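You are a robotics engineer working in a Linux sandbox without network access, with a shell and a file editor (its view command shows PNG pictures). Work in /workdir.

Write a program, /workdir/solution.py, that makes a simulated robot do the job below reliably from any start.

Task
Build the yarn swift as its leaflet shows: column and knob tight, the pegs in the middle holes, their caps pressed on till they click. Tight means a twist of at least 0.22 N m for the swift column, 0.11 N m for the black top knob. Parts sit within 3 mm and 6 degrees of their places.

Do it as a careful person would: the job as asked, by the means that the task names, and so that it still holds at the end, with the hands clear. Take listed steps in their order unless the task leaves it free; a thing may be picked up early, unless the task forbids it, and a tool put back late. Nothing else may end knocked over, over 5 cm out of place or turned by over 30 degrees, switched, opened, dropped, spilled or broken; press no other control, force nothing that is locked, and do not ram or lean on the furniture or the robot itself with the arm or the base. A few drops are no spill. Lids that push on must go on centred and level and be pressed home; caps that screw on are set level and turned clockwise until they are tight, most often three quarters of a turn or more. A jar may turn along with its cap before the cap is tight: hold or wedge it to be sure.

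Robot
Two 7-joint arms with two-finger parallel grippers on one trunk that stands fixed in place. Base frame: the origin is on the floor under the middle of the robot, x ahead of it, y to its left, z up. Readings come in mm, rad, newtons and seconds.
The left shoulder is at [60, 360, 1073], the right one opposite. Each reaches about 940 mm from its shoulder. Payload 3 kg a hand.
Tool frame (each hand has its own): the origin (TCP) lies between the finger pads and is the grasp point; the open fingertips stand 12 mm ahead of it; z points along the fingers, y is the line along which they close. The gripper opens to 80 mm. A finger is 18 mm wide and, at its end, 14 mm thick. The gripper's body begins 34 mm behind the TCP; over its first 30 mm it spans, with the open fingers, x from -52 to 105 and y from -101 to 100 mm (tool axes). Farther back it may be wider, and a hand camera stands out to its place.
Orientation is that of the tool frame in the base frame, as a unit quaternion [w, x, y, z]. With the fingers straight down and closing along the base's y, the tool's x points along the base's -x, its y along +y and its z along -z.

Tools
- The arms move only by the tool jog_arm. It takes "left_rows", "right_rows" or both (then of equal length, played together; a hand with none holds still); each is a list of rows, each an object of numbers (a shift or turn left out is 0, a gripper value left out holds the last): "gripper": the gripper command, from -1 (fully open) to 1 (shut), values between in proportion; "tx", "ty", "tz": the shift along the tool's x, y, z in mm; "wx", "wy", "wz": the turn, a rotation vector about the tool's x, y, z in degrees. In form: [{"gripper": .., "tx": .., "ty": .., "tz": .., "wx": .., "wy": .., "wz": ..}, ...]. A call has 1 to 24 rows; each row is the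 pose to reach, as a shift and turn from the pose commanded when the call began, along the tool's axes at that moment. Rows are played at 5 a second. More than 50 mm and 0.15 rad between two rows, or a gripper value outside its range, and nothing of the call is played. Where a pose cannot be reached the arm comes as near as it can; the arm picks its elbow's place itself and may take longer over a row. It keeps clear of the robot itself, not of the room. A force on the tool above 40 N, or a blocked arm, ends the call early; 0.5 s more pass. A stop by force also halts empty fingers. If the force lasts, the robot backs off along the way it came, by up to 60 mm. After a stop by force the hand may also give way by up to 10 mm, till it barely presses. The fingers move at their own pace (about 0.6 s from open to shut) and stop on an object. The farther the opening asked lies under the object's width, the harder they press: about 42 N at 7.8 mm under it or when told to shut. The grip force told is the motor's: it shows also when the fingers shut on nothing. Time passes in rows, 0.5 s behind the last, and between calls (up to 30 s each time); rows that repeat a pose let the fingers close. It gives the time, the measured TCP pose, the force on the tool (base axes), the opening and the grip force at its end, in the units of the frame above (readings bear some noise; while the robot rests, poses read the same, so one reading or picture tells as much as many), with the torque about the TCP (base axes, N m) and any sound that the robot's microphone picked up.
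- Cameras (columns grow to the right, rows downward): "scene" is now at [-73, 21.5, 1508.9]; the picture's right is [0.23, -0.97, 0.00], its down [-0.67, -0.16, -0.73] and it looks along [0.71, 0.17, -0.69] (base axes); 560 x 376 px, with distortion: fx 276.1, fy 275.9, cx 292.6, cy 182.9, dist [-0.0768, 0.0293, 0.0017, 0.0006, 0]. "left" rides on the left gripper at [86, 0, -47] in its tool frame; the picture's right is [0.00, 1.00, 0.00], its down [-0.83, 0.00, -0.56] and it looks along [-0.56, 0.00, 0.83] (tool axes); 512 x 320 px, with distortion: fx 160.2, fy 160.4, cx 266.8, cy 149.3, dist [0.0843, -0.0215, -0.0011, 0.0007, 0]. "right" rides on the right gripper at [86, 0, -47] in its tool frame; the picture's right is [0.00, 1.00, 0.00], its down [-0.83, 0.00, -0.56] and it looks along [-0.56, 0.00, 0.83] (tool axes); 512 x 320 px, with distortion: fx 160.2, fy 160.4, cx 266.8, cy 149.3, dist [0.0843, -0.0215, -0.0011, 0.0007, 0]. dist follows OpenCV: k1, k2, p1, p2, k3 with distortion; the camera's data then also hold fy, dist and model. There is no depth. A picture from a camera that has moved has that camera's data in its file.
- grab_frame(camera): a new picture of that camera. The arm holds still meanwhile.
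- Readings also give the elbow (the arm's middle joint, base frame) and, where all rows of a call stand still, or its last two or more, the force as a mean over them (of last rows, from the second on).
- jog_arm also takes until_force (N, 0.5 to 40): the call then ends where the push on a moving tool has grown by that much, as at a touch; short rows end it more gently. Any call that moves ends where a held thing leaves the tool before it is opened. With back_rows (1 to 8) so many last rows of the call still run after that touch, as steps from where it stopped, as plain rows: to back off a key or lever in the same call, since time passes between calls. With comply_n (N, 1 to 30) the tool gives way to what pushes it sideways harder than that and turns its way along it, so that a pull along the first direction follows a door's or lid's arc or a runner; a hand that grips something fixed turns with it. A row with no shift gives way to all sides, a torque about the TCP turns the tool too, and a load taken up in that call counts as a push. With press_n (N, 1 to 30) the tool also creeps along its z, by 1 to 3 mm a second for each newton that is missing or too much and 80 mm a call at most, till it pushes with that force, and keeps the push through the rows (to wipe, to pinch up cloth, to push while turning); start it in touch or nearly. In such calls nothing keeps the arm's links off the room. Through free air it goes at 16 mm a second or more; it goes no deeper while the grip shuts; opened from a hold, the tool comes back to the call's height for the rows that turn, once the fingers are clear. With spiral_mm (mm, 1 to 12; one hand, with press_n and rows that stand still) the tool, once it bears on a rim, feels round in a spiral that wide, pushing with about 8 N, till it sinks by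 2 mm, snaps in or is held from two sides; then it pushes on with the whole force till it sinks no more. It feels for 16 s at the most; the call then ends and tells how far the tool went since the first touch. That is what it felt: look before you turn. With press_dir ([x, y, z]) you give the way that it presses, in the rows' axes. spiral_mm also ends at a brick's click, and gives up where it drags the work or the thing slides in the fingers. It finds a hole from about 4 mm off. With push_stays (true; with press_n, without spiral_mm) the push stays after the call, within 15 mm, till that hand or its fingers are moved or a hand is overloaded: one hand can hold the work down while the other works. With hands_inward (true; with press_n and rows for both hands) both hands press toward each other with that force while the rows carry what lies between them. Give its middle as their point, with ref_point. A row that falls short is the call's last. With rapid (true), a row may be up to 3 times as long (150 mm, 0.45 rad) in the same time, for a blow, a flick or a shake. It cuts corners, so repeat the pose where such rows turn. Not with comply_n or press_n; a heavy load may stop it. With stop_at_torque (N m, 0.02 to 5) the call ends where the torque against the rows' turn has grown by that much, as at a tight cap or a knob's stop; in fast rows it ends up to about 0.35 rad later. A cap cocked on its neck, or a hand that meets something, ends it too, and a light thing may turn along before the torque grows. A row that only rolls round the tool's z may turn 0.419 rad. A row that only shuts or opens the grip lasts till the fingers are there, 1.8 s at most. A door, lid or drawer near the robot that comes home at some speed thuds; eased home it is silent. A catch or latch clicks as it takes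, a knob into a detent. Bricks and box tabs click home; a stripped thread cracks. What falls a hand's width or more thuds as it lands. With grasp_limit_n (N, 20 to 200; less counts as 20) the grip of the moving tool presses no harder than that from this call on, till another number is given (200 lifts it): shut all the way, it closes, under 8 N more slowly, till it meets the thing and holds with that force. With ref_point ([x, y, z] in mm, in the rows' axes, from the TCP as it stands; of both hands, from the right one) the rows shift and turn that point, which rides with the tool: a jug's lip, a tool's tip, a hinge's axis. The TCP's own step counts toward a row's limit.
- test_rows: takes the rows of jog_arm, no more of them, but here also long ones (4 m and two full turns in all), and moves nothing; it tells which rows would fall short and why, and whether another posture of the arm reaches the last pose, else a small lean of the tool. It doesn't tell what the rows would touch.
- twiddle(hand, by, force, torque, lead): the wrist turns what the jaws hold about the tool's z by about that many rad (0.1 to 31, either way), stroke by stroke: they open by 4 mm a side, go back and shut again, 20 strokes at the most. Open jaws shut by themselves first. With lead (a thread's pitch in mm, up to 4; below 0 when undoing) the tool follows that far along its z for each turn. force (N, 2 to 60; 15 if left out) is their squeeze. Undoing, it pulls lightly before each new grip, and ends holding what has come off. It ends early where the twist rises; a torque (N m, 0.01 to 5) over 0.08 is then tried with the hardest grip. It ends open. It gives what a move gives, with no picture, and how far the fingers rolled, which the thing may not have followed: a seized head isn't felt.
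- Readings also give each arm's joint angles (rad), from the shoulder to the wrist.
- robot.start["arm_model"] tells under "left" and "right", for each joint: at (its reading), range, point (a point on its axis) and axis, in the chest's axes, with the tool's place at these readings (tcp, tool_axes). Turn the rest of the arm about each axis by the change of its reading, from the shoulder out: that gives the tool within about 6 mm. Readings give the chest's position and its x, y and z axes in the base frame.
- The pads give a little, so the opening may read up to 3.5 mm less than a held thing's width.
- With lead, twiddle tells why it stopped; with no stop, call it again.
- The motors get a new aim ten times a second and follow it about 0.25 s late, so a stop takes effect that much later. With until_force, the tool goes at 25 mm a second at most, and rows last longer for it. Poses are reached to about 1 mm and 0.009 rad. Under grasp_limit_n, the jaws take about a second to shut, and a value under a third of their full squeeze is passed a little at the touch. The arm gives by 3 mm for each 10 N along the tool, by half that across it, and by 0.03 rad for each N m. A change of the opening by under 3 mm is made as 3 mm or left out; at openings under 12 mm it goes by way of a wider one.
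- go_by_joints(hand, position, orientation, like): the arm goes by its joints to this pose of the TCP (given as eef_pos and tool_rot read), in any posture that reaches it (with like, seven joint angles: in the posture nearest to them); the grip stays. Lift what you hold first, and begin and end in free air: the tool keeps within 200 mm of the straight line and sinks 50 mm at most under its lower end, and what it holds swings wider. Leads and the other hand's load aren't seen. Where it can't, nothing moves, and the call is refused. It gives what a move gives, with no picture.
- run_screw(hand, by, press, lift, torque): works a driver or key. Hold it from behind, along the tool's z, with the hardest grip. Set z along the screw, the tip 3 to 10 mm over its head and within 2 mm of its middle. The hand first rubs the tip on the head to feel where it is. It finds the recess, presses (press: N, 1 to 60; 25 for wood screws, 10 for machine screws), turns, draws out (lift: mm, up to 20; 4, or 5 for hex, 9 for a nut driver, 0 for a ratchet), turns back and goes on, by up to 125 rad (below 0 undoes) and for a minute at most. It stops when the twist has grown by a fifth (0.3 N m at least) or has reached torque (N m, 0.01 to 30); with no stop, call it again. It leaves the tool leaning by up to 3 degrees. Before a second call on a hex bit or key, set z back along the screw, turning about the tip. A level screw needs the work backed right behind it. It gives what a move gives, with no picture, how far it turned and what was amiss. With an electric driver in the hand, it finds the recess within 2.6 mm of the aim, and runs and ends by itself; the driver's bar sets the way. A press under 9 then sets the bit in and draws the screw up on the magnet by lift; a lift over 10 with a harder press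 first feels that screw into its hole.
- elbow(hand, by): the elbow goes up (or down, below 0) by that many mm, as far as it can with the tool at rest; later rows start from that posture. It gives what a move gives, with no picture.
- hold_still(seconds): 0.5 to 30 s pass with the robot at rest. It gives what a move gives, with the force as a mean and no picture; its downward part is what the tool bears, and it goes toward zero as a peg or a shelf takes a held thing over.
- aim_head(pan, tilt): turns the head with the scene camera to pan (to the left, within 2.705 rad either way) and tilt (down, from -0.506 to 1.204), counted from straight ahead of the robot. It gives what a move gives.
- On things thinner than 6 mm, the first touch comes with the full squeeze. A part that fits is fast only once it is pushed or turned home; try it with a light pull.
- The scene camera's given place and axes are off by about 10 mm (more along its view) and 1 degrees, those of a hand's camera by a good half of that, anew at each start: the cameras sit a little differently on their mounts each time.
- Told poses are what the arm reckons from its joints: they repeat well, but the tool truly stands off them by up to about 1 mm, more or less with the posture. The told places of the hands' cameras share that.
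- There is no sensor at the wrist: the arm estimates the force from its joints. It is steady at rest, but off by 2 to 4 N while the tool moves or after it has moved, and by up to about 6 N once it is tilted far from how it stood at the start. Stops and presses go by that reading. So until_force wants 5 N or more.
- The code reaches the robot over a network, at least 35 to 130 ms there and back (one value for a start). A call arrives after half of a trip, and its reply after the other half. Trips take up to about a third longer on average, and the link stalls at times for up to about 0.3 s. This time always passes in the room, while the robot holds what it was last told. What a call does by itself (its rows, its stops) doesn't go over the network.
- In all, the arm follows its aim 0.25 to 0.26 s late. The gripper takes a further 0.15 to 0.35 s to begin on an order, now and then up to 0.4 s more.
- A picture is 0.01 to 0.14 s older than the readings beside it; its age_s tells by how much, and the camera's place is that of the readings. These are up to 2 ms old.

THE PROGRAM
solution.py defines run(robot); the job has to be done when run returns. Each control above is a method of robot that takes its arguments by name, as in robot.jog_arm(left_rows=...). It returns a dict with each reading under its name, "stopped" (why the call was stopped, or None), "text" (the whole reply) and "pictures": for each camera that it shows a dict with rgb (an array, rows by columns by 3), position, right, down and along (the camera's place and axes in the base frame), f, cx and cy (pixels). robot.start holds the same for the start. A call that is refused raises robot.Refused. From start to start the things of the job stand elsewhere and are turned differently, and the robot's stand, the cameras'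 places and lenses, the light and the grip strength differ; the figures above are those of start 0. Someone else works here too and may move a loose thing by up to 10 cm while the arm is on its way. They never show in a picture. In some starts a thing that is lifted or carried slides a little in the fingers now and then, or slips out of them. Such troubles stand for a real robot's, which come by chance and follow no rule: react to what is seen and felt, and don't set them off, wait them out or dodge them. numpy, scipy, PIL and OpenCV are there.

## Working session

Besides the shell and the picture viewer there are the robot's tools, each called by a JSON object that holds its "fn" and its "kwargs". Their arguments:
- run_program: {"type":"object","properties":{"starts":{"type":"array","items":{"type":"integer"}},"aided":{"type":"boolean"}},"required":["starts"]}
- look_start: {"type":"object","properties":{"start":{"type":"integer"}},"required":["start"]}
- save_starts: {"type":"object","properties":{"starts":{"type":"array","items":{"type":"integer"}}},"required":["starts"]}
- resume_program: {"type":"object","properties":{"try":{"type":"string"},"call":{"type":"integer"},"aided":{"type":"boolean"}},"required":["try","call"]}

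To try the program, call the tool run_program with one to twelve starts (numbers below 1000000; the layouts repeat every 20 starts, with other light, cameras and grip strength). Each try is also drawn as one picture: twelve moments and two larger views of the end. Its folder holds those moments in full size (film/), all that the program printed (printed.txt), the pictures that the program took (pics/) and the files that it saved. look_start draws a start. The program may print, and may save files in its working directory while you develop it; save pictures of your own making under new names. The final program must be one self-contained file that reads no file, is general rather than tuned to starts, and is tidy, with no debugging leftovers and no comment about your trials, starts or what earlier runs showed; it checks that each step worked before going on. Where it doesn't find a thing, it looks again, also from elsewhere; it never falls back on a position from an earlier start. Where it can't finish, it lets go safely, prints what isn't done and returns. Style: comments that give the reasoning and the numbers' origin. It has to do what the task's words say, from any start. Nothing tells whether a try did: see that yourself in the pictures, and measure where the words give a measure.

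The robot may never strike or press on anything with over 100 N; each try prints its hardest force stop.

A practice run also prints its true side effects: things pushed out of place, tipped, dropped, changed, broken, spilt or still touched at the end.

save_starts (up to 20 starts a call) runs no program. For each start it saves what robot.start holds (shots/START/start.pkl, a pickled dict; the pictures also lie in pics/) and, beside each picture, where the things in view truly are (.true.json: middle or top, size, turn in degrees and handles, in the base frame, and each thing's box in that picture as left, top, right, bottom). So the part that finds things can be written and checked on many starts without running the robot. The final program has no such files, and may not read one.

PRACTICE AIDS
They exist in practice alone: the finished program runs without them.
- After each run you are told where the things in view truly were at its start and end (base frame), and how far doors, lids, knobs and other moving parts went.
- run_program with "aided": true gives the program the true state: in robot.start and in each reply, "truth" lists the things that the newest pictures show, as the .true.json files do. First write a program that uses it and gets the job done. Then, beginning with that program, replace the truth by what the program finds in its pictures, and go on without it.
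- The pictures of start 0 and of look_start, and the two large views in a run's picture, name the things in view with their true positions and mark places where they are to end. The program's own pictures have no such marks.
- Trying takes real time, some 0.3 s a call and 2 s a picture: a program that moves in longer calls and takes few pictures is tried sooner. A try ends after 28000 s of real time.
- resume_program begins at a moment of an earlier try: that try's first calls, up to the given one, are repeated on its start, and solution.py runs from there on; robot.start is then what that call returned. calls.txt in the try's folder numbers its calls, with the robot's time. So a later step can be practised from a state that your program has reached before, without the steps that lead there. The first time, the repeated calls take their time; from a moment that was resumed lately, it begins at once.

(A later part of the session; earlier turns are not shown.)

```bash
cd /workdir; cat src/a_head.py src/b_parts.py src/c_view.py
```

```text
"""Builds the yarn swift in the order of its leaflet.

Lengths are in mm and angles in rad.  A pose is a 4x4 matrix in the robot's base frame.
"""
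import collections
import copy
import functools
import itertools
import math
from dataclasses import dataclass, field, replace

import cv2
import numpy as np
from numpy.linalg import inv
from scipy.spatial.distance import cdist
from scipy.spatial.transform import Rotation

HANDS = ("left", "right")
UP = np.array([0.0, 0.0, 1.0])
DEG = math.pi / 180
QUARTERS = [k * math.pi / 2 for k in range(4)]

# The bench, measured in rectified pictures.  Its frame has the origin at the front right
# corner of the top, x toward the wall and y to the left.
TABLE_Z = 745.0
TABLE_DEPTH, TABLE_WIDTH = 500.0, 670.0
LEAFLET_X, LEAFLET_Y = 371.0, (139.0, 561.0)    # the foot of the leaflet, which leans back


class Trouble(Exception):
    """A step did not work out; the message says what was seen or felt."""


# ---------------------------------------------------------------------------- geometry

def dot(a, b):
    return np.einsum("...i,...i->...", a, b)[..., None]


def cross(a, b):
    """As np.cross, but far quicker on small arrays."""
    return a[..., [1, 2, 0]] * b[..., [2, 0, 1]] - a[..., [2, 0, 1]] * b[..., [1, 2, 0]]


def unit(v):
    return v / (np.sqrt(dot(v, v)) + 1e-12)


def heading(angle):
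    return np.array([math.cos(angle), math.sin(angle), 0.0])


def wrap(angle, period=2 * math.pi):
    return (angle + period / 2) % period - period / 2


def rot(vector):
    """Rotation matrix of a rotation vector."""
    return cv2.Rodrigues(np.asarray(vector, float))[0]


def rotvec(matrix):
    return Rotation.from_matrix(matrix[:3, :3]).as_rotvec()


def pose(position=(0, 0, 0), rotation=None):
    m = np.eye(4)
    m[:3, 3] = position
    if rotation is not None:
        m[:3, :3] = rotation
    return m


def flat(x, y, yaw=0.0, z=TABLE_Z):
    """Pose of something that stands upright."""
    return pose((x, y, z), rot(UP * yaw))


def apply(m, points):
    return np.asarray(points, float) @ m[:3, :3].T + m[:3, 3]


def box_points(xs, ys, zs):
    return np.array(list(itertools.product(xs, ys, zs)), float)


def shifted(m, shift):
    return pose(shift) @ m


def raised(m, height):
    return shifted(m, UP * height)


def swung(m, centre, angle):
    """A pose after a turn about the vertical through a point."""
    return pose(centre, rot(UP * angle)) @ pose(-centre) @ m


def yaw_of(m):
    """Heading of a pose, by its y axis unless that stands up, as in a bar on its side."""
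    return math.atan2(-m[0, 1], m[1, 1]) if abs(m[2, 1]) < 0.7 else math.atan2(m[1, 0], m[0, 0])


def tilt_of(m):
    return math.acos(np.clip(m[2, 2], -1, 1))


def apart(a, b):
    """Level distance between two poses."""
    return float(np.linalg.norm(a[:2, 3] - b[:2, 3]))


# ---------------------------------------------------------------------------- the parts

class Shape:
    """Samples of a part's edges, to be matched with pictures, and the solids that it is made
    of.  The origin lies under its middle; a bar runs along x."""

    def __init__(self):
        self.rows, self.solids = [], []

    def edges(self, points, tangents, first, second, marked=False, coloured=True):
        """Samples between two faces with these normals.  They show where one face is turned
        away; `marked` ones, such as the rim of a dark hole, show anyway."""
        # Corners are rounded off, and at the bottom they also fade into the part's shadow.
        bevel = -0.35 if marked else np.where(points[..., 2:] == 0, 0.8, 0.2)
        points = points - bevel * unit(first + second)
        columns = np.broadcast_arrays(points, tangents, first, second, [marked, coloured, 0.0])
        self.rows.append(np.stack(columns, -2).reshape(-1, 5, 3))
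        table = np.concatenate(self.rows)
        self.points, self.tangents, self.first, self.second = table[:, :4].transpose(1, 0, 2)
        self.marked, self.coloured = table[:, 4, :2].T > 0

    def lathe(self, profile, x=0.0, coloured=True):
        """Adds an upright round piece from its (radius, height) profile, bottom first."""
        turn = np.arange(32) * math.pi / 16
        out, before, after = (np.array([heading(a + d) for a in turn])
                              for d in (0, -math.pi / 32, math.pi / 32))
        around, centre = np.cross(UP, out), np.array([x, 0.0, 0.0])
        profile = np.array([(0, profile[0][1]), *profile, (0, profile[-1][1])], float)
        ways = unit(np.diff(profile, axis=0))
        for k in range(1, len(ways)):
            (r, z), (end_r, end_z), (a, b), (c, d) = *profile[k:k + 2], *ways[k - 1:k + 1]
            if a * d - b * c > 0:
                self.edges(centre + r * out + z * UP, around, b * out - a * UP, d * out - c * UP,
                           coloured=coloured)
            if end_z > z:
                for along in spaced(end_z - z, 2.5):
                    self.edges(centre + (r + along * c / d) * out + (z + along) * UP,
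                               c * out + d * UP, d * before - c * UP, d * after - c * UP,
                               coloured=coloured)
                r = (r + end_r) / 2
                self.solids.append((centre + (-r, -r, z), centre + (r, r, end_z), True))
        return self

    def bar(self, length, width, top, notch=0.0, bottom=0.0):
        """Adds a bar with a half-deep notch that wide, on top or (below 0) underneath."""
        end, side, gap, half = length / 2, width / 2, abs(notch) / 2, (bottom + top) / 2
        outline = [(-end, bottom), (end, bottom), (end, top), (-end, top)]
        if notch:
            level = top if notch > 0 else bottom
            cut = [(gap, level), (gap, half), (-gap, half), (-gap, level)]
            outline = (outline[:3] + cut + outline[3:] if notch > 0
                       else outline[:1] + cut[::-1] + outline[1:])
            low, high = (bottom, half) if notch > 0 else (half, top)
            self.solids.append(((-gap, -side, low), (gap, side, high), False))
        self.solids += [((-end, -side, bottom), (-gap, side, top), False),
                        ((gap, -side, bottom), (end, side, top), False)]
        corners, y = np.insert(np.array(outline, float), 1, 0, axis=1), np.array([0, 1.0, 0])
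        steps = np.roll(corners, -1, 0) - corners
        normals = np.cross(unit(steps), -y)
        for k, corner in enumerate(corners):
            if np.dot(steps[k], normals[k - 1]) < 0:
                self.edges(corner + np.outer(spaced(width, 4) - side, y), y, normals[k - 1],
                           normals[k])
            line = corner + np.outer(spaced(np.linalg.norm(steps[k]), 6), unit(steps[k]))
            for sign in (1, -1):
                self.edges(line + sign * side * y, unit(steps[k]), sign * y, normals[k])
        return self

    def holes(self, radius, height, *places):
        out = np.array([heading(a) for a in np.arange(12) * math.pi / 6])
        for x in places:
            self.edges((x, 0, height) + radius * out, np.cross(UP, out), UP if height else -UP,
                       -out, marked=True)
        return self

    def rim(self, *corners):
        """Adds the edges of a level top, clockwise from corner to corner."""
        corners = np.insert(np.array(corners, float), 2, 0, axis=1)
        for corner, step in zip(corners, np.diff(corners, axis=0)):
            line = corner + np.outer(spaced(np.linalg.norm(step), 8), unit(step))
            self.edges(line, unit(step), UP, np.cross(UP, unit(step)), marked=True)
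        return self


def spaced(length, step):
    count = max(1, round(length / step))
    return (np.arange(count) + 0.5) * length / count


@dataclass(eq=False)
class Kind:
    name: str
    shape: Shape
    colour: str
    size: tuple          # length, width, height
    grip_height: float   # of the TCP over the part's bottom
    grip_width: float

    @property
    def is_bar(self):
        return self.size[0] > 100

    @property
    def band(self):
        """From which height to which the fingers close on a round part."""
        return next((low[2], high[2]) for low, high, _ in self.shape.solids
                    if abs(high[0] - low[0] - self.grip_width) < 0.5)


# Sizes were measured in calibrated close pictures.  The fingertips stand 12 ahead of the TCP,
# so a grip height of 12.7 takes a flat part with the tips just off the table.  The bars that
# lap over another one are held high, since the tips come down on that other bar.
HOLE_PLACES = [side * x for x in (85, 115, 145) for side in (1, -1)]
PEG_CIRCLE, RACK_PITCH = 115.0, 42.0
RACK_HOLES = RACK_PITCH * np.array([-1.5, -0.5, 0.5, 1.5])
STUDDED_FOOT = Kind("studded foot", Shape().bar(240, 36, 22, 37, bottom=2)
                    .lathe([(4, 12), (4, 34)], coloured=False), "orange", (240, 36, 22), 15, 36)
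CROSS_FOOT = Kind("cross foot", Shape().bar(240, 36, 22, -37, bottom=2).holes(4.5, 22, 0),
                  "orange", (240, 36, 22), 25, 36)
COLUMN = Kind("column", Shape().lathe([(17, 0), (17, 12), (13, 22), (13, 28), (17, 37), (17, 40)])
              .lathe([(5, 40), (5, 71), (3, 71), (3, 80)], coloured=False),
              "brown", (34, 34, 80), 58, 10)
RING = Kind("white ring", Shape().lathe([(16, 0), (16, 6)]).holes(5.4, 6, 0),
            "white", (32, 32, 6), 12.7, 32)
PALE_ARM = Kind("pale arm", Shape().bar(320, 26, 20, 26.8).holes(4.4, 20, *HOLE_PLACES)
                .holes(5.4, 10, 0), "pale", (320, 26, 20), 12.7, 26)
DARK_ARM = Kind("dark arm", Shape().bar(320, 26, 20, -26.8).holes(4.4, 20, *HOLE_PLACES)
                .holes(5.4, 20, 0), "brown", (320, 26, 20), 22, 26)
WASHER = Kind("brass washer", Shape().lathe([(12, 0), (12, 4)]).holes(5.4, 4, 0),
              "brass", (24, 24, 4), 12.5, 24)
KNOB = Kind("black knob", Shape().lathe([(11.6, 0), (11.6, 10), (16, 14), (16, 23), (13.3, 25)]),
            "black", (32, 32, 25), 22, 32)
PEG = Kind("peg", Shape().lathe([(4, 0), (4, 11.8), (7.1, 11.8), (7.1, 72.7), (4, 72.7), (4, 80)]),
           "pale", (14, 14, 80), 57, 14)
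CAP = Kind("green cap", Shape().lathe([(11.4, 0), (12, 3), (12, 12), (10.2, 16), (7.9, 18)])
           .holes(4.1, 0, 0), "green", (24, 24, 18), 13, 24)
RACK = Kind("peg rack", Shape().bar(168, 30, 18), "orange", (168, 30, 18), 0, 0)
LEAFLET = Kind("leaflet", Shape().bar(4, 422, 308), None, (4, 422, 308), 0, 0)
BENCH = Kind("bench", Shape().rim((450, 0), (0, 0), (0, TABLE_WIDTH), (450, TABLE_WIDTH)),
             None, (TABLE_DEPTH, TABLE_WIDTH, 0), 0, 0)


@dataclass(eq=False)
class Thing:
    kind: Kind
    pose: np.ndarray
    present: bool = True    # False for a seat that is still empty

    @property
    def place(self):
        return self.pose[:3, 3]

    @property
    def middle(self):
        return apply(self.pose, (0, 0, self.kind.size[2] / 2))

    @property
    def top(self):
        return apply(self.pose, self.kind.shape.points)[:, 2].max()

    @property
    def bottom(self):
        return apply(self.pose, self.kind.shape.points)[:, 2].min()

    @property
    def racked(self):
        return self.kind is PEG and 3 < self.place[2] - TABLE_Z < 9 and tilt_of(self.pose) < 0.3

    @property
    def fallen(self):
        """Whether a loose part lies otherwise than upright on the bench or in the rack."""
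        return bool(not self.racked
                    and (tilt_of(self.pose) > 2 * DEG or self.place[2] > TABLE_Z + 2))


@functools.cache
def ground(kind, margin, height=0.0, step=10.0):
    """Points all over a part's underside, widened by a margin and raised to a height."""
    length, width, _ = kind.size
    x, y = (np.linspace(-s / 2, s / 2, math.ceil(s / step) + 1) for s in (length, width))
    points = box_points(x, y, [0])
    if not kind.is_bar:
        points *= (width / 2 / np.maximum(np.linalg.norm(points, axis=1), width / 2))[:, None]
    return points * (1 + 2 * margin / np.array([length, width, 1])) + height * UP


# ---------------------------------------------------------------------------- pictures

# Nominal seat of a hand's camera in the tool frame (columns: right, down, along).
_S, _C = math.sin(34.2 * DEG), math.cos(34.2 * DEG)
NOMINAL_MOUNT = pose((85.9, 0, -47.5), np.array([[0, 1, 0], [-_C, 0, -_S], [-_S, 0, _C]]).T)

# Colours against the bench's grey top, as measured on the parts under many lights: the hue (the
# direction of log(G/B), log(R/G) in degrees) with how far a pixel strays from it, and then
# ranges of saturation and log brightness, which differ between lit and shaded faces.
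COLOURS = {"white": (35, 0.03, ((-0.04, 0.06), (0.32, 1.0))),
           "black": (35, 0.04, ((-0.1, 0.08), (-3.0, -0.9))),
           "pale": (34, 0.025, ((0.17, 0.45), (0.15, 1.0)), ((0.36, 0.6), (-1.3, 0.2))),
           "orange": (45, 0.04, ((0.55, 0.85), (-1.3, 0.2))),
           "brown": (57, 0.035, ((0.33, 0.62), (-2.2, -0.3))),
           "brass": (20, 0.06, ((0.6, 1.2), (-1.0, 0.4)), ((0.45, 0.8), (0.0, 0.6))),
           "green": (-34, 0.07, ((0.42, 0.8), (-1.5, 0.3)))}


def segments_hit_box(start, ends, low, high, is_round=False):
    """Which segments from one start to many ends pass through an axis-aligned box, or through
    the upright cylinder inside it."""
    step = ends - start + 1e-9
    a, b = (low - start) / step, (high - start) / step
    near, far = np.minimum(a, b).T, np.maximum(a, b).T
    enter = np.maximum(np.maximum(near[0], near[1]), np.maximum(near[2], 0))
    leave = np.minimum(np.minimum(far[0], far[1]), np.minimum(far[2], 1))
    hit = enter < leave
    if is_round:
        start, step = (start - np.add(low, high) / 2)[:2], step[..., :2]
        nearest = np.clip(-(step @ start) / (step ** 2).sum(-1), enter, leave)
        hit &= np.linalg.norm(start + nearest[..., None] * step, axis=-1) < (high[0] - low[0]) / 2
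    return hit


class View:
    """One picture and where it was taken from.  A hand's camera is placed by the tool's pose
    and the hand's calibrated mount, so a better mount corrects older pictures too."""

    def __init__(self, picture, hand=None):
        self.rgb = picture["rgb"].astype(np.float32)
        self.lens = (picture["f"], picture.get("fy", picture["f"]), picture["cx"], picture["cy"])
        self.dist = tuple(picture.get("dist", (0, 0, 0, 0, 0)))
        self.hand, self.tones, self.colours, self.load = hand, None, {}, []
        if hand is None:
            axes = np.array([picture[k] for k in ("right", "down", "along")]).T
            self.camera, self.own = pose(picture["position"], axes), np.zeros(self.rgb.shape[:2])
        else:
            self.tool, self.opening = hand.pose.copy(), hand.opening
            if hand.load:
                self.load = [Thing(hand.load.kind, self.tool @ hand.load.pose)]
            self.remount()

    def remount(self):
        """Places the camera and masks the gripper's own fingers and palm."""
        self.camera, self.own = self.tool @ self.hand.mount, np.zeros(self.rgb.shape[:2], np.uint8)
        half = self.opening / 2
        pieces = [((-22, 22), (y, y + 25), (-70, -33)) for y in range(0, 100, 25)]
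        pieces += [((-10, 10), (half - 0.5, half + 16), (-8, 13)),
                   ((-11, 11), (half + 1, half + 24), (-22, -6)),
                   ((-12, 12), (half, half + 28), (-40, -20))]
        for piece, side in itertools.product(pieces, (1, -1)):
            corners = np.array(list(itertools.product(*piece))) * (1, side, 1)
            uv = self.project(apply(self.tool, corners))[0].round().astype(np.int32)
            cv2.fillConvexPoly(self.own, cv2.convexHull(uv), 1)

    def project(self, points):
        """Pixels of points in the room, and which of them the picture shows."""
        (fx, fy, cx, cy), (k1, k2, p1, p2, k3) = self.lens, self.dist
        q = (points - self.camera[:3, 3]) @ self.camera[:3, :3]
        depth = np.maximum(q[..., 2], 5.0)
        x, y = q[..., 0] / depth, q[..., 1] / depth
        # The lens model folds back beyond about 60 degrees off the axis.
        r2 = np.minimum(x * x + y * y, 2.9)
        bend = 1 + r2 * (k1 + r2 * (k2 + r2 * k3))
        u = (x * bend + 2 * p1 * x * y + p2 * (r2 + 2 * x * x)) * fx + cx
        v = (y * bend + p1 * (r2 + 2 * y * y) + 2 * p2 * x * y) * fy + cy
        rows, columns = self.own.shape
        shown = (q[..., 2] > 10) & (r2 < 2.9) & (u > 2) & (u < columns - 3)
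        shown &= (v > 2) & (v < rows - 3)
        shown &= self.own[(v * shown).astype(int), (u * shown).astype(int)] == 0
        return np.stack([u, v], -1), shown

    def sample(self, uv, image=None):
        uv = np.clip(uv, -9, 2000).astype(np.float32)
        return cv2.remap(self.rgb if image is None else image, uv[..., 0], uv[..., 1],
                         cv2.INTER_LINEAR, borderMode=cv2.BORDER_REPLICATE)

    def balance(self, bench):
        """Takes the bench's grey top as the reference for exposure and colour cast.  The light
        changes across the bench, so the reference starts as the less reddish half of what shows
        within the top's outline and then follows what is like it from place to place."""
        light = np.log(self.rgb + 8)
        tones = np.stack([light[..., 0] - light[..., 1], light[..., 1] - light[..., 2],
                          light.mean(-1)], -1)
        points = plane_grid(bench.frame, (10, 490), (10, 660), 18).reshape(-1, 3)
        uv, shown = self.project(points)
        shown &= ~hidden_by(bench.leaflet, self.camera[:3, 3], points, 8.0)
        nodes = np.mgrid[8:tones.shape[1]:16, 8:tones.shape[0]:16].T
        uv = uv[shown] if shown.sum() > 15 else nodes.reshape(-1, 2)
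        top = self.sample(uv[None], tones)[0]
        grey = np.median(top[top[:, 0] <= np.percentile(top[:, 0], 45)], 0)
        for places in (uv, uv, uv, nodes.reshape(-1, 2)):
            trust = np.exp(-0.5 * (((top - grey) / (0.04, 0.05, 0.3)) ** 2).sum(-1)) + 1e-5
            weight = trust / (1 + cdist(places, uv, "sqeuclidean") / 30 ** 2) ** 3
            grey = weight @ top / weight.sum(1, keepdims=True)
        grey = grey.reshape(*nodes.shape[:2], 3).astype(np.float32)
        self.tones, self.colours = tones - cv2.resize(grey, tones.shape[1::-1]), {}
        return self

    def likeness(self, colour):
        """How well each pixel fits a colour, from 0 to 1."""
        if colour not in self.colours:
            hue, stray, *faces = COLOURS[colour]
            red, green, light = cv2.split(self.tones)
            c, s = math.cos(hue * DEG), math.sin(hue * DEG)
            saturation, aside = c * green + s * red, c * red - s * green
            off = np.min([np.hypot((saturation - saturation.clip(*strong)) / 0.04,
                                   (light - light.clip(*bright)) / 0.08)
                          for strong, bright in faces], 0)
            self.colours[colour] = np.clip((4 - np.hypot(off, aside / stray)) / 3, 0, 1)
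        return self.colours[colour]

    def rectify(self, points, image=None):
        """The picture resampled at a grid of points, and where that is valid."""
        uv, shown = self.project(points)
        return self.sample(uv, image), shown


def plane_grid(frame, x_range, y_range, step, height=0.0):
    """Points on a level plane of a frame; rows follow its x and columns its y."""
    x, y = np.meshgrid(np.arange(*x_range, step), np.arange(*y_range, step), indexing="ij")
    return apply(frame, np.stack([x, y, np.full_like(x, height, float)], -1))
```

```bash
cd /workdir; cat src/j_swift.py src/k_survey.py
```

```text
# ---------------------------------------------------------------------------- the swift

# What each part sits on, and how far it can shift and turn there: the holes and notches are
# about 0.8 wider than what goes in them, and the arms spin and rock on the ring.
BEARERS = {CROSS_FOOT: [STUDDED_FOOT], COLUMN: [STUDDED_FOOT], RING: [COLUMN], PALE_ARM: [COLUMN],
           DARK_ARM: [PALE_ARM], WASHER: [COLUMN], KNOB: [COLUMN], PEG: [PALE_ARM, DARK_ARM],
           CAP: [PEG]}
PLAY = {kind: np.array([0.3, 0.3, 0.2, 0, 0, 0]) for kind in ORDER} | {
    STUDDED_FOOT: np.array([4, 4, 0.3, 0, 0, 3 * DEG]),
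    CROSS_FOOT: np.array([0.3, 0.3, 0.2, 0, 0, DEG]),
    PALE_ARM: np.array([0.3, 0.3, 0.3, DEG, DEG, 4 * DEG]),
    DARK_ARM: np.array([0.2, 0.2, 0.2, 0, 0.5 * DEG, DEG]),
    PEG: np.array([0.3, 0.3, 0.3, 2 * DEG, 2 * DEG, 0])}
# The threads' pitches, and the turns from where a part first rests on its thread to its seat.
THREADS = {COLUMN: (1.25, 4.0), KNOB: (1.0, 6.0)}


class Swift:
    """All seats of the swift, filled or not, each riding on the part that bears it."""

    def __init__(self, site):
        self.site, self.parts = site, seats_at(site)
        self.foot, self.bearer, self.offset = self.parts[0], {}, {}
        for part in self.parts[1:]:
            offsets = {other: apply(inv(other.pose), part.place) for other in self.parts
                       if other.kind in BEARERS[part.kind]}
            bearer = min(offsets, key=lambda other: np.abs(offsets[other][:2]) @ (1, 2))
            self.bearer[part], self.offset[part] = bearer, offsets[bearer]
        self.rise = {kind: math.prod(thread) for kind, thread in THREADS.items()}    # left to screw
        self.leaning = []    # pegs that the last fit saw wedged in their holes

    def part(self, kind):
        return next(part for part in self.parts if part.kind is kind)

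    def built(self):
        return [part for part in self.parts if part.present]

    def empty_seats(self):
        return [part for part in self.parts if not part.present]

    def with_riders(self, part):
        return [part] + [rider for other in self.parts if self.bearer.get(other) is part
                         for rider in self.with_riders(other)]

    def outermost(self):
        """The parts that nothing holds down yet."""
        built = self.built()
        return [part for part in built if part.kind in (PEG, built[-1].kind)
                and not any(rider.present for rider in self.with_riders(part)[1:])]

    def poses_if(self, part, new_pose):
        """Where a part and its riders would be if it moved."""
        change = new_pose @ inv(part.pose)
        return {rider: change @ rider.pose for rider in self.with_riders(part)}

    def settle(self):
        """Puts each part upright in the middle of its play; only turns are kept."""
        base = self.foot.pose if self.foot.present else self.site
        put(self.poses_if(self.foot, flat(*base[:2, 3], yaw_of(base))))
        for part, bearer in self.bearer.items():
            offset = self.offset[part] + part.present * self.rise.get(part.kind, 0) * UP
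            turn = rot(UP * yaw_of(inv(bearer.pose) @ part.pose))
            put(self.poses_if(part, bearer.pose @ pose(offset, turn)))

    def likeliest_turn(self, views, scene, bars, movers, most):
        """The poses of some parts after that turn about the column, of up to so many degrees,
        which lays the bars best on their colours."""
        known, rated = {part: part.pose for part in movers}, []
        for angle in np.arange(-most, most + 1, 3) * DEG:
            poses = {part: swung(m, self.foot.place, angle) for part, m in known.items()}
            put(poses)
            rated.append((sum(tint(views, bar, scene) for bar in bars) - 0.1 * abs(angle), poses))
        put(known)
        return max(rated, key=lambda item: item[0])[1]

    def fit(self, views, scene):
        """Corrects all poses.  Feet or arms that the pictures hardly bear out have probably
        turned, and such a peg probably leans."""
        def doubted(part, least=0.42):
            return Evidence(views, part, scene).denies(least)

        self.settle()
        built, schedules = self.built(), (FROM_NEAR, FROM_AFAR)
        groups, play = [self.with_riders(p) for p in built], [PLAY[p.kind] for p in built]
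        best_fit(views, groups, scene, play, schedules)
        feet, arms = self.parts[:2], [self.part(PALE_ARM), self.part(DARK_ARM)]
        for bars, movers, most in ((feet, feet, 45), (arms, self.with_riders(arms[0]), 180)):
            bars = [bar for bar in bars if bar.present]
            if any(map(doubted, bars)):
                turned = self.likeliest_turn(views, scene, bars, movers, most)
                best_fit(views, groups, scene, play, schedules, ({}, turned))
        pegs = [part for part in built if part.kind is PEG]
        for peg in pegs:
            if any(doubted(part, 0.5) for part in self.with_riders(peg) if part.present):
                # A peg pivots in the mouth of its hole, 12 over its bottom, and rises as it leans.
                leans = [pose(12 * UP, rot(lean * DEG * heading(way))) @ pose((lean / 3 - 12) * UP)
                         for lean in (7, 14) for way in YAWS[::3]]
                best_fit(views, [self.with_riders(peg)], scene, PLAY[PEG] * (3, 3, 5, 2, 2, 0),
                         [FROM_NEAR], [{}] + [self.poses_if(peg, peg.pose @ m) for m in leans])
        self.leaning = [peg for peg in pegs if tilt_of(peg.pose) > 5 * DEG
                        and Evidence(views, peg, scene).edges > 0.4]

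    def askew(self):
        """How far the arms are turned: while parts are still to come, from where room was
        planned for them, and in the end from lying along the feet."""
        wanted = self.site if self.empty_seats() else self.foot.pose
        return wrap(yaw_of(self.part(PALE_ARM).pose) - yaw_of(wanted), math.pi / 2)


# ---------------------------------------------------------------------------- the survey

BARS = [CROSS_FOOT, STUDDED_FOOT, PALE_ARM, DARK_ARM]
SMALL_PARTS = [COLUMN, KNOB, RING, WASHER, CAP, CAP, CAP, CAP]
KIT = [*BARS, *SMALL_PARTS, RACK, PEG, PEG, PEG, PEG]
# Where each hand looks from, in the bench's frame: x, y, height and the camera's heading.
OVERVIEWS = {"left": ((90, 540, 230, 0), (110, 300, 230, 0), (260, 440, 180, 0)),
             "right": ((90, 230, 230, 0), (130, 20, 200, 0), (310, 60, 160, 10 * DEG))}
UNSEEN = Kind("anything", Shape().bar(TABLE_DEPTH, TABLE_WIDTH, 95), None,
              (TABLE_DEPTH, TABLE_WIDTH, 95), 0, 0)


def parking(hand):
    """Beside the body, clear of the bench, of the other arm and of the head's view."""
    return tool_pose((360, 470 * hand.side, 1040), 0)


class Survey:
    """Finds the bench, calibrates the hands' cameras and finds every part."""

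    def __init__(self, robot):
        self.robot = robot
        self.hands = [Hand(robot, name) for name in HANDS]
        self.bench, self.things = None, []
        self.busy = None    # the hand that is over the bench

    def scene(self):
        return [self.bench.leaflet, *self.things]

    def room(self, *left_out):
        return Room(self.bench, [t for t in self.things if t not in left_out])

    def unseen_room(self):
        """The room as it must be taken while any part may stand anywhere."""
        middle = self.bench.frame @ pose((TABLE_DEPTH / 2, TABLE_WIDTH / 2, 0))
        return Room(self.bench, self.things + [Thing(UNSEEN, middle)])

    def busy_first(self):
        return sorted(self.hands, key=lambda hand: hand is not self.busy)

    def hand_for(self, place):
        """The busy hand if it reaches a place with ease, else the one that reaches it better."""
        return max(self.busy_first(),
                   key=lambda hand: min(hand.posture(tool_pose(place, 0)).slack, 40))

    def go(self, hand, goal, room, width=None):
        """Takes a hand to a pose, once the other one has made way."""
        if self.busy not in (None, hand):
            self.park(room)
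        self.busy = hand
        first, *corners = room.route(hand, goal, max(hand.opening, width or 0))
        # The fingers only move once they are clear of everything.
        if math.dist(first[:3, 3], hand.aim[:3, 3]) > 1:
            hand.move(first)
        hand.raise_elbow()
        hand.move(*corners, width=width)

    def park(self, room):
        if self.busy is not None:
            self.go(self.busy, parking(self.busy), room)
            self.busy = None

    def look(self, hand):
        return hand.look().balance(self.bench)

    def look_from(self, hand, x, y, height, yaw):
        """A picture from as near to this place as the hand can get; none if it can't."""
        room = self.unseen_room()
        goal = tool_pose(apply(self.bench.frame, (x, y, height)), yaw + yaw_of(self.bench.frame))
        goal = drawn_in(hand, goal, 25.0)
        for back, up in sorted(itertools.product((0, 30, 60, 100), (0, 35, 70, 105)), key=sum):
            m = shifted(goal, up * UP - back * self.bench.frame[:3, 0])
            if room.clear(hand, m[None], 80, above=18.0)[0]:
                self.go(hand, m, room, 80)
                return [self.look(hand)]
        return []

    def look_near(self, place, hand=None, height=130):
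        """Close pictures of a place from all round, as far as the wrist turns."""
        hand = hand or self.hand_for(place)
        x, y, _ = apply(inv(self.bench.frame), place)
        bearing = hand.bearing(place) - yaw_of(self.bench.frame)
        return [view for turn in (90, 0, -90, -180)
                for view in self.look_from(hand, x, y, height, bearing + hand.side * turn * DEG)]

    def overview(self, hand):
        return [view for place in OVERVIEWS[hand.name] for view in self.look_from(hand, *place)]

    def more_views(self):
        """Rounds of further pictures, each from a new side; the first round is empty."""
        yield []
        for yaw in (0, 80 * DEG, -80 * DEG):
            yield [view for y in (70, 330, 590) for x in (270, 120) for view in self.look_from(
                self.hand_for(apply(self.bench.frame, (x, y, 0))), x, y, 150, yaw)]

    def missing(self, kinds):
        kinds = list(kinds)
        for thing in self.things:
            if thing.kind in kinds:
                kinds.remove(thing.kind)
        return kinds

    def assume_bench(self, frame):
        """Until the cameras are calibrated, the bench may be 30 mm off and the leaflet upright."""
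        self.bench = Bench(frame, leaflet_on(frame, 3 * DEG), 15.0)

    def find_bench(self):
        start = self.robot.start
        views = [View(start["pictures"][hand.name], Hand(self.robot, hand.name))
                 for hand in self.hands]
        for hand in self.hands:
            hand.move(parking(hand), step=45.0)
        pan, tilt = start["head pan, tilt"]
        for turn in (0.0, 0.3, -0.3):
            if turn:
                self.robot.aim_head(pan=pan + turn, tilt=tilt)
            views.append(View(self.robot.grab_frame(camera="scene")["pictures"]["scene"]))
            score, frame = likeliest_bench(views)
            if score > 3:
                break
        self.assume_bench(frame)
        # The head can take the top's lower edge for its upper one, 50 mm off; from above, only
        # the upper one shows.  These two places are clear even with such an error.
        above = [view for place in OVERVIEWS["left"][1::-1]
                 for view in self.look_from(self.hands[0], *place)]
        self.assume_bench(likeliest_bench(views[:3] + above)[1])

    def calibrate(self, hand):
        """Fits the camera's mount.  As the wrist turns, a wrong mount makes the bars seem to
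        move, and at a wrong height they seem too long or too short."""
        views, bars = self.overview(hand), []
        for kind in BARS:
            bars += [guess for guess in guesses(views, self.bench, kind, 3)
                     if not any(overlaps(guess, other) for other in bars)][:1]
        if not bars:
            raise Trouble("no bar of the swift shows on the bench")
        groups, scene = [[bar] for bar in bars], self.scene()
        adjust(views, groups, scene, 2 * LYING_FLAT, reaches=(8, 5))
        views += self.look_near(apply(self.bench.frame, (170, 330 + 90 * hand.side, 0)), hand)
        adjust(views, groups, scene, 2 * LYING_FLAT, hand, (20, 14, 10, 7, 5, 3))
        return views

    def fit_bench(self, views):
        top, leaflet = Thing(BENCH, self.bench.frame), leaflet_on(self.bench.frame, 11 * DEG)
        scene = [leaflet, *self.things]
        adjust(views, [[top, leaflet]], scene, np.array([20, 20, 0, 0, 0, 3 * DEG]),
               reaches=(12, 8, 5, 3))
        adjust(views, [[leaflet]], scene, np.array([5, 8, 0, 0, 5 * DEG, DEG]),
               reaches=(12, 8, 5, 3, 2))
        adjust(views, [[top]], scene, LYING_FLAT)
        self.bench = Bench(top.pose, leaflet, 2.0)

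    def find_parts(self, views):
        self.things += find(views, self.bench, self.missing(BARS), self.scene())
        if self.missing([RACK]):
            self.things += find_rack(views, self.bench, self.scene())
        self.things += find(views, self.bench, self.missing(SMALL_PARTS), self.scene())

    def survey(self):
        self.things, self.busy, views = [], None, []
        self.find_bench()
        for hand in self.hands:
            views += self.calibrate(hand)
            self.fit_bench(views)
        for more in self.more_views():
            views += more
            self.find_parts(views)
            if not self.missing(KIT):
                break
        else:
            raise Trouble(f"the {self.missing(KIT)[0].name} is nowhere to be seen")
        for hand in self.hands:
            own = [view for view in views if view.hand is hand]
            groups = [[thing] for thing in self.things if thing.kind is not RACK]
            adjust(own, groups, self.scene(), LYING_FLAT / 3, hand)
```

```bash
cd /workdir; cat src/l_skills.py
```

```text
# ---------------------------------------------------------------------------- handling parts

HIGH = 135.0       # an empty hand looks round from here, over any part that stands on the bench
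HOVER = 14.0       # over a part's first contact; this clears the spindle's thread, 9 long
BLOCKED = 1.3      # the arm gives 0.3 mm per N, so this lag behind the aim means about 4 N
TOUCH = 12.0       # N, well over the 6 N by which the arm's force reading can be off
# Heights over its seat where a part first meets the swift and where the fingers have it in.
# The arms rock 8 mm down under a peg or cap, so those show a miss only when taken deeper.
ENTRIES = {STUDDED_FOOT: (0, 0), CROSS_FOOT: (23, 9.5), COLUMN: (12, 5), RING: (31, 0.5),
           PALE_ARM: (25, 0.5), DARK_ARM: (20, 11), WASHER: (5, 0.5), KNOB: (9, 6),
           PEG: (12, -1), CAP: (8, -4)}
CIRCLES = [[radius * heading(k * math.pi / 4) for k in range(10)] for radius in (1, 1.7, 2.5)]
ASIDES = [(x, y, 0) for x, y in ((0, 0), (1.8, 0), (-1.8, 0), (0, 1.3), (0, -1.3), (3.5, 0),
                                 (-3.5, 0))]


class Changed(Trouble):
    """Things don't lie as was planned for, but it is known how they do."""


def holding(hand, part_pose, near):
    """The tool's pose that puts its load at a pose, as near to another as symmetry allows."""
    tool = part_pose @ inv(hand.load.pose)
    turn = yaw_and_lean(near)[0] - yaw_and_lean(tool)[0]
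    if hand.load.kind.is_bar:
        turn = round(turn / math.pi) * math.pi
    return swung(tool, part_pose[:3, 3], turn)


def peg_slide(view, peg):
    """How far a held peg has slid down.  Its lower end hardly shows against the pale arm, but its
    side is plain up to the shoulder, 72.7 high: there the log brightness changes by 0.28 or more
    within a millimetre, and by under 0.14 on the way up."""
    eye = apply(inv(peg.pose), view.camera[:3, 3])
    arc = [7 * heading(math.atan2(eye[1], eye[0]) + a) for a in np.linspace(-0.6, 0.6, 13)]
    heights = np.arange(view.tool[2, 3] - 20 - peg.place[2], 110, 0.25)
    uv, _ = view.project(apply(peg.pose, heights[:, None, None] * UP + arc))
    light = np.log(view.sample(uv) + 10).mean(-1)
    change = np.abs(np.median(light[4:] - light[:-4], axis=1))
    first = np.argmax(change > 0.2)
    return (72.7 - heights[first + 2 + change[first:first + 8].argmax()]) * (change.max() > 0.2)


class Handler(Survey):
    """Takes parts, moves them about the bench and sets them into their seats."""

    def __init__(self, robot):
        super().__init__(robot)
        self.swift = None
        self.forgotten = []    # things that are to be searched for, where they were last

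    def loose(self):
        return [t for t in self.things if t.kind is not RACK and t not in self.swift.parts]

    def forget(self, thing):
        self.things.remove(thing)
        self.forgotten.append(Thing(thing.kind, thing.pose))
        thing.present = thing not in self.swift.parts

    def lost(self, thing):
        self.forget(thing)
        return Trouble(f"the {thing.kind.name} doesn't show where it should be")

    def fit_loose(self, views, thing, schedules):
        if thing.racked:
            pegs = [other for other in self.loose() if other.racked]
            rack = [other for other in self.things if other.kind is RACK]
            best_fit(views, [rack + pegs] + [[peg] for peg in pegs], self.scene(),
                     [LYING_FLAT] + [PLAY[PEG]] * len(pegs), schedules)
        else:
            rise = 1.5 * thing.fallen * (len(views) > 1)    # it is less sure what that lies on
            nudge(views, thing, self.scene(), LYING_FLAT + (0, 0, rise, 0, 0, 0), schedules)
            if thing.kind.is_bar:
                slide_along(views, thing, self.scene())
        return Evidence(views, thing, self.scene())

    def refit(self, views, thing):
        """Corrects a loose thing's pose, or raises Trouble if it isn't there."""
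        evidence = self.fit_loose(views, thing, (FROM_NEAR, FROM_AFAR, (16, 12, *FROM_AFAR)))
        if evidence.score < 0.15 and evidence.edges < 0.5:
            raise self.lost(thing)

    def refit_swift(self, views, *checked):
        """Corrects the swift's poses, and checks that it and these parts of it are there."""
        self.swift.fit(views, self.scene())
        found = {part: Evidence(views, part, self.scene()) for part in self.swift.built()}
        for part in checked:
            if found[part].denies():
                raise self.lost(part)
        if sum(evidence.seen * (evidence.edges - 0.3) for evidence in found.values()) < 0:
            raise Trouble("the swift doesn't show where it should be")

    def look_round(self, hand, target):
        """A picture, and a check that the other loose parts in it still lie where they did."""
        views = [self.look(hand)]
        for thing in self.loose():
            trial = Thing(thing.kind, thing.pose)
            scene = [other for other in self.scene() if other is not thing]
            nudge(views, trial, scene, LYING_FLAT / 2, [(3, 2)])
            if thing is not target and Evidence(views, trial, scene).denies():
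                raise self.lost(thing)
        return views

    def grasp(self, move):
        """Takes hold of the part of a move, looking twice on the way down."""
        hand, thing, kind, planned = move.hand, move.thing, move.thing.kind, move.start
        grip = inv(level_frame(thing, kind.grip_height)) @ planned
        hover = max(25, thing.top + 22 - planned[2, 3])
        self.go(hand, raised(planned, max(TABLE_Z + HIGH - planned[2, 3], hover + 20)),
                self.unseen_room(), move.opening)
        views, room = self.look_round(hand, thing), Room(self.bench.tight, self.room(thing).things)
        for last in (False, True):
            self.refit(views, thing)
            move.start = level_frame(thing, kind.grip_height) @ grip
            move.start[2, 3] = planned[2, 3]
            off = apart(move.start, planned)
            if off > 6 or off > 3 and not room.clear(hand, move.start[None], move.opening, 2.0)[0]:
                raise Changed(f"the {kind.name} lies a little elsewhere")
            if not last:
                hand.move(raised(move.start, hover), step=25)
                views = views * thing.fallen + [self.look(hand)]
        if not hand.glide(move.start, 5, until_force=TOUCH):
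            raise Trouble(f"the fingers met something at the {kind.name}")
        hand.grip()
        if not (hand.holds(kind) or thing.fallen and -4 < hand.opening - kind.size[2] < 2):
            raise Trouble(f"the fingers closed to {hand.opening:.0f} mm on the {kind.name}")

    def take(self, move):
        hand, thing = move.hand, move.thing
        self.grasp(move)
        # The pads centre the part, and square it up unless it lies tilted by itself.
        held = thing.pose if thing.fallen else level_frame(thing, thing.kind.grip_height)
        in_hand = inv(move.start) @ held
        in_hand[:3, 3] = apply(inv(hand.pose), held[:3, 3])
        in_hand[1, 3] -= Thing(thing.kind, in_hand).middle[1]
        hand.load = Thing(thing.kind, in_hand)
        self.things.remove(thing)
        self.look_at_load(hand, lifted=False)
        # Slowly at first: a peg has to come straight out of the rack.
        hand.move(raised(hand.aim, 20), step=7)

    def look_at_load(self, hand, lifted=True, shifts=True):
        """A picture, from which the load's pose in the fingers is corrected.  One camera hardly
        tells a shift along the pads from a slide down them.  So the shift is first measured
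        while the part's height is known, and later pictures are searched for a slide first."""
        kind = hand.load.kind
        hand.check_load()
        view = self.look(hand)
        load, known = view.load[0], view.load[0].pose
        group = [Thing(kind, flat(*view.tool[:2, 3], yaw_of(view.tool), view.tool[2, 3]), False),
                 load]
        turns = np.array([0.2, 1.5 if kind is PEG else 0.5, 0.5 * kind.is_bar]) * DEG
        if lifted and kind is PEG and view.tool[2, 2] < -0.99:
            load.pose = raised(known, -peg_slide(view, load))
        elif lifted:
            slid = max(view.tool[2, 3] - load.place[2] - kind.grip_height, 0)
            slides = np.arange(-slid, load.top + 12 - view.tool[2, 3], 2)
            best_fit([view], [group], self.scene(), [0.15, 0.3, 1, *turns], [(3, 2, 1.5)],
                     [{}] + [{load: raised(known, -slide)} for slide in slides])
        if abs(load.place[2] - known[2, 3]) < 1.5:
            load.pose = known
        if shifts:
            adjust([view], [group], self.scene(), [1 if lifted else 3, 0.3, 0.15, *turns])
        hand.load.pose = inv(view.tool) @ load.pose
        return view

    def put_down(self, hand, thing):
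        """Notes that the hand's load has become that thing."""
        hand.load, thing.present = None, True
        self.things.append(thing)

    def withdraw(self, hand, thing):
        """Lifts the open hand off a thing and looks back at it."""
        hand.move(drawn_in(hand, raised(hand.aim, max(35, thing.top + 22 - hand.aim[2, 3])), 1.0),
                  step=15)
        return [self.look(hand)]

    def set_down(self, move, anyhow=False):
        hand, target = move.hand, move.target
        self.go(hand, raised(holding(hand, target.pose @ move.release, move.end), 24), self.room())
        if move.thing.fallen:
            hand.check_load()
        else:
            self.look_at_load(hand)
        end = holding(hand, target.pose @ move.release, move.end)
        if target.racked:
            self.feel_in(hand, raised(end, 12), [2.5, 5], CIRCLES)
        hand.glide(raised(end, 0.3), 4, until_force=TOUCH)
        if hand.pose[2, 3] > end[2, 3] + 4 and not anyhow:
            raise Trouble(f"the {target.kind.name} met something on its way down")
        if move.how == "tip" and not anyhow:
            self.push_over(hand)
        else:
            hand.grip(move.opening)
        self.put_down(hand, target)
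        return self.withdraw(hand, target)

    def push_over(self, hand):
        """Topples the bar that the leaning hand has set on an edge.  The loosened fingers go the
        way that its top does, ahead and a little up, so that it doesn't slide instead."""
        ahead = unit(-hand.aim[:3, 2] * (1, 1, 0))
        hand.grip(hand.opening + 7)
        hand.glide(shifted(hand.aim, 28 * ahead + 8 * UP), 3, until_force=TOUCH)

    def carry(self, move):
        self.take(move)
        views = self.set_down(move)
        if move.thing.fallen:
            self.forget(move.target)    # it may have toppled or rolled
        else:
            self.refit(views, move.target)

    def drag(self, move):
        hand, thing = move.hand, move.thing
        self.grasp(move)
        tools = raised(move.way()[1], 0.7)
        arrived = hand.play([*tools, tools[-1]])
        now = raised(hand.pose @ inv(move.start) @ thing.pose, -0.7)
        thing.pose = flat(*now[:2, 3], yaw_of(now))
        hand.grip(move.opening)
        if not arrived:
            raise Trouble(f"the {thing.kind.name} met something as it was dragged")
        hand.retreat(70)
        self.refit([self.look(hand)], thing)

    def line_up(self, hand, seat, near):
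        """Brings the load over its seat.  Returns the tool's pose at their first contact.  The
        load hides much of the seat, so that is seen from the side first; the last picture shows
        both, so that the camera's and the arm's own errors cancel."""
        def contact():
            entry = apply(seat.pose, (0, 0, ENTRIES[seat.kind][0]))
            return holding(hand, flat(*entry[:2], yaw_of(seat.pose), entry[2]), near)

        room = self.room()
        sides = raised(contact(), HOVER + 20) @ np.array([pose((0, y, 0)) for y in (50, -50, 0)])
        clear = room.clear(hand, sides, hand.opening, 3.0, 5.0, hand.load_points())
        self.go(hand, sides[clear | [False, False, True]][0], room)
        views = [self.look_at_load(hand)]
        self.refit_swift(views)
        hand.move(raised(contact(), HOVER + 20), raised(contact(), HOVER), step=15)
        views.append(self.look_at_load(hand, shifts=False))    # the seat's edges would mislead
        self.refit_swift(views)
        if tilt_of(seat.pose) > 7 * DEG:
            raise Trouble(f"the seat of the {seat.kind.name} leans")
        return contact()

    def feel_in(self, hand, contact, depths, searches):
        """Lowers the load past its first contact.  Where it bears on a rim, it is led round
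        under that light push till it drops in.  Returns whether it got down."""
        hand.move(raised(contact, 2), step=5)
        for depth in depths:
            goal = raised(contact, -depth)
            hand.glide(goal, 1.5)
            for search in searches:
                if hand.lag() > BLOCKED:
                    hand.play([shifted(goal, shift) for shift in search] + [goal] * 2)
            if hand.lag() > BLOCKED:
                return False
        return True

    def insert(self, hand, seat, near):
        """Sets the load into its seat, as far as the fingers take it.  A hole takes it from
        2 mm off; after a miss the aim is varied, first the way that the camera judges worst."""
        kind = seat.kind
        for aside in ASIDES:
            contact = self.line_up(hand, seat, near) @ pose(aside)
            # However the arms are rocked, the end is reckoned from the level swift.
            depth = (ENTRIES[kind][0] - ENTRIES[kind][1]
                     + seat.place[2] - TABLE_Z - SEATS[kind][0][2, 3])
            if kind in (PEG, CAP):
                down = self.feel_in(hand, contact, [depth - 1], [])    # circles would spin the arms
            else:
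                down = self.feel_in(hand, contact, np.arange(2.5, min(depth + 1, 8), 2.5), CIRCLES)
            if down:
                hand.glide(raised(contact, -depth), 4, until_force=TOUCH)
            hand.check_load()
            if down and hand.pose[2, 3] < contact[2, 3] - depth + 2.5:
                return
            hand.move(raised(contact, HOVER), step=5)
        raise Trouble(f"the {kind.name} didn't go onto its seat")
```

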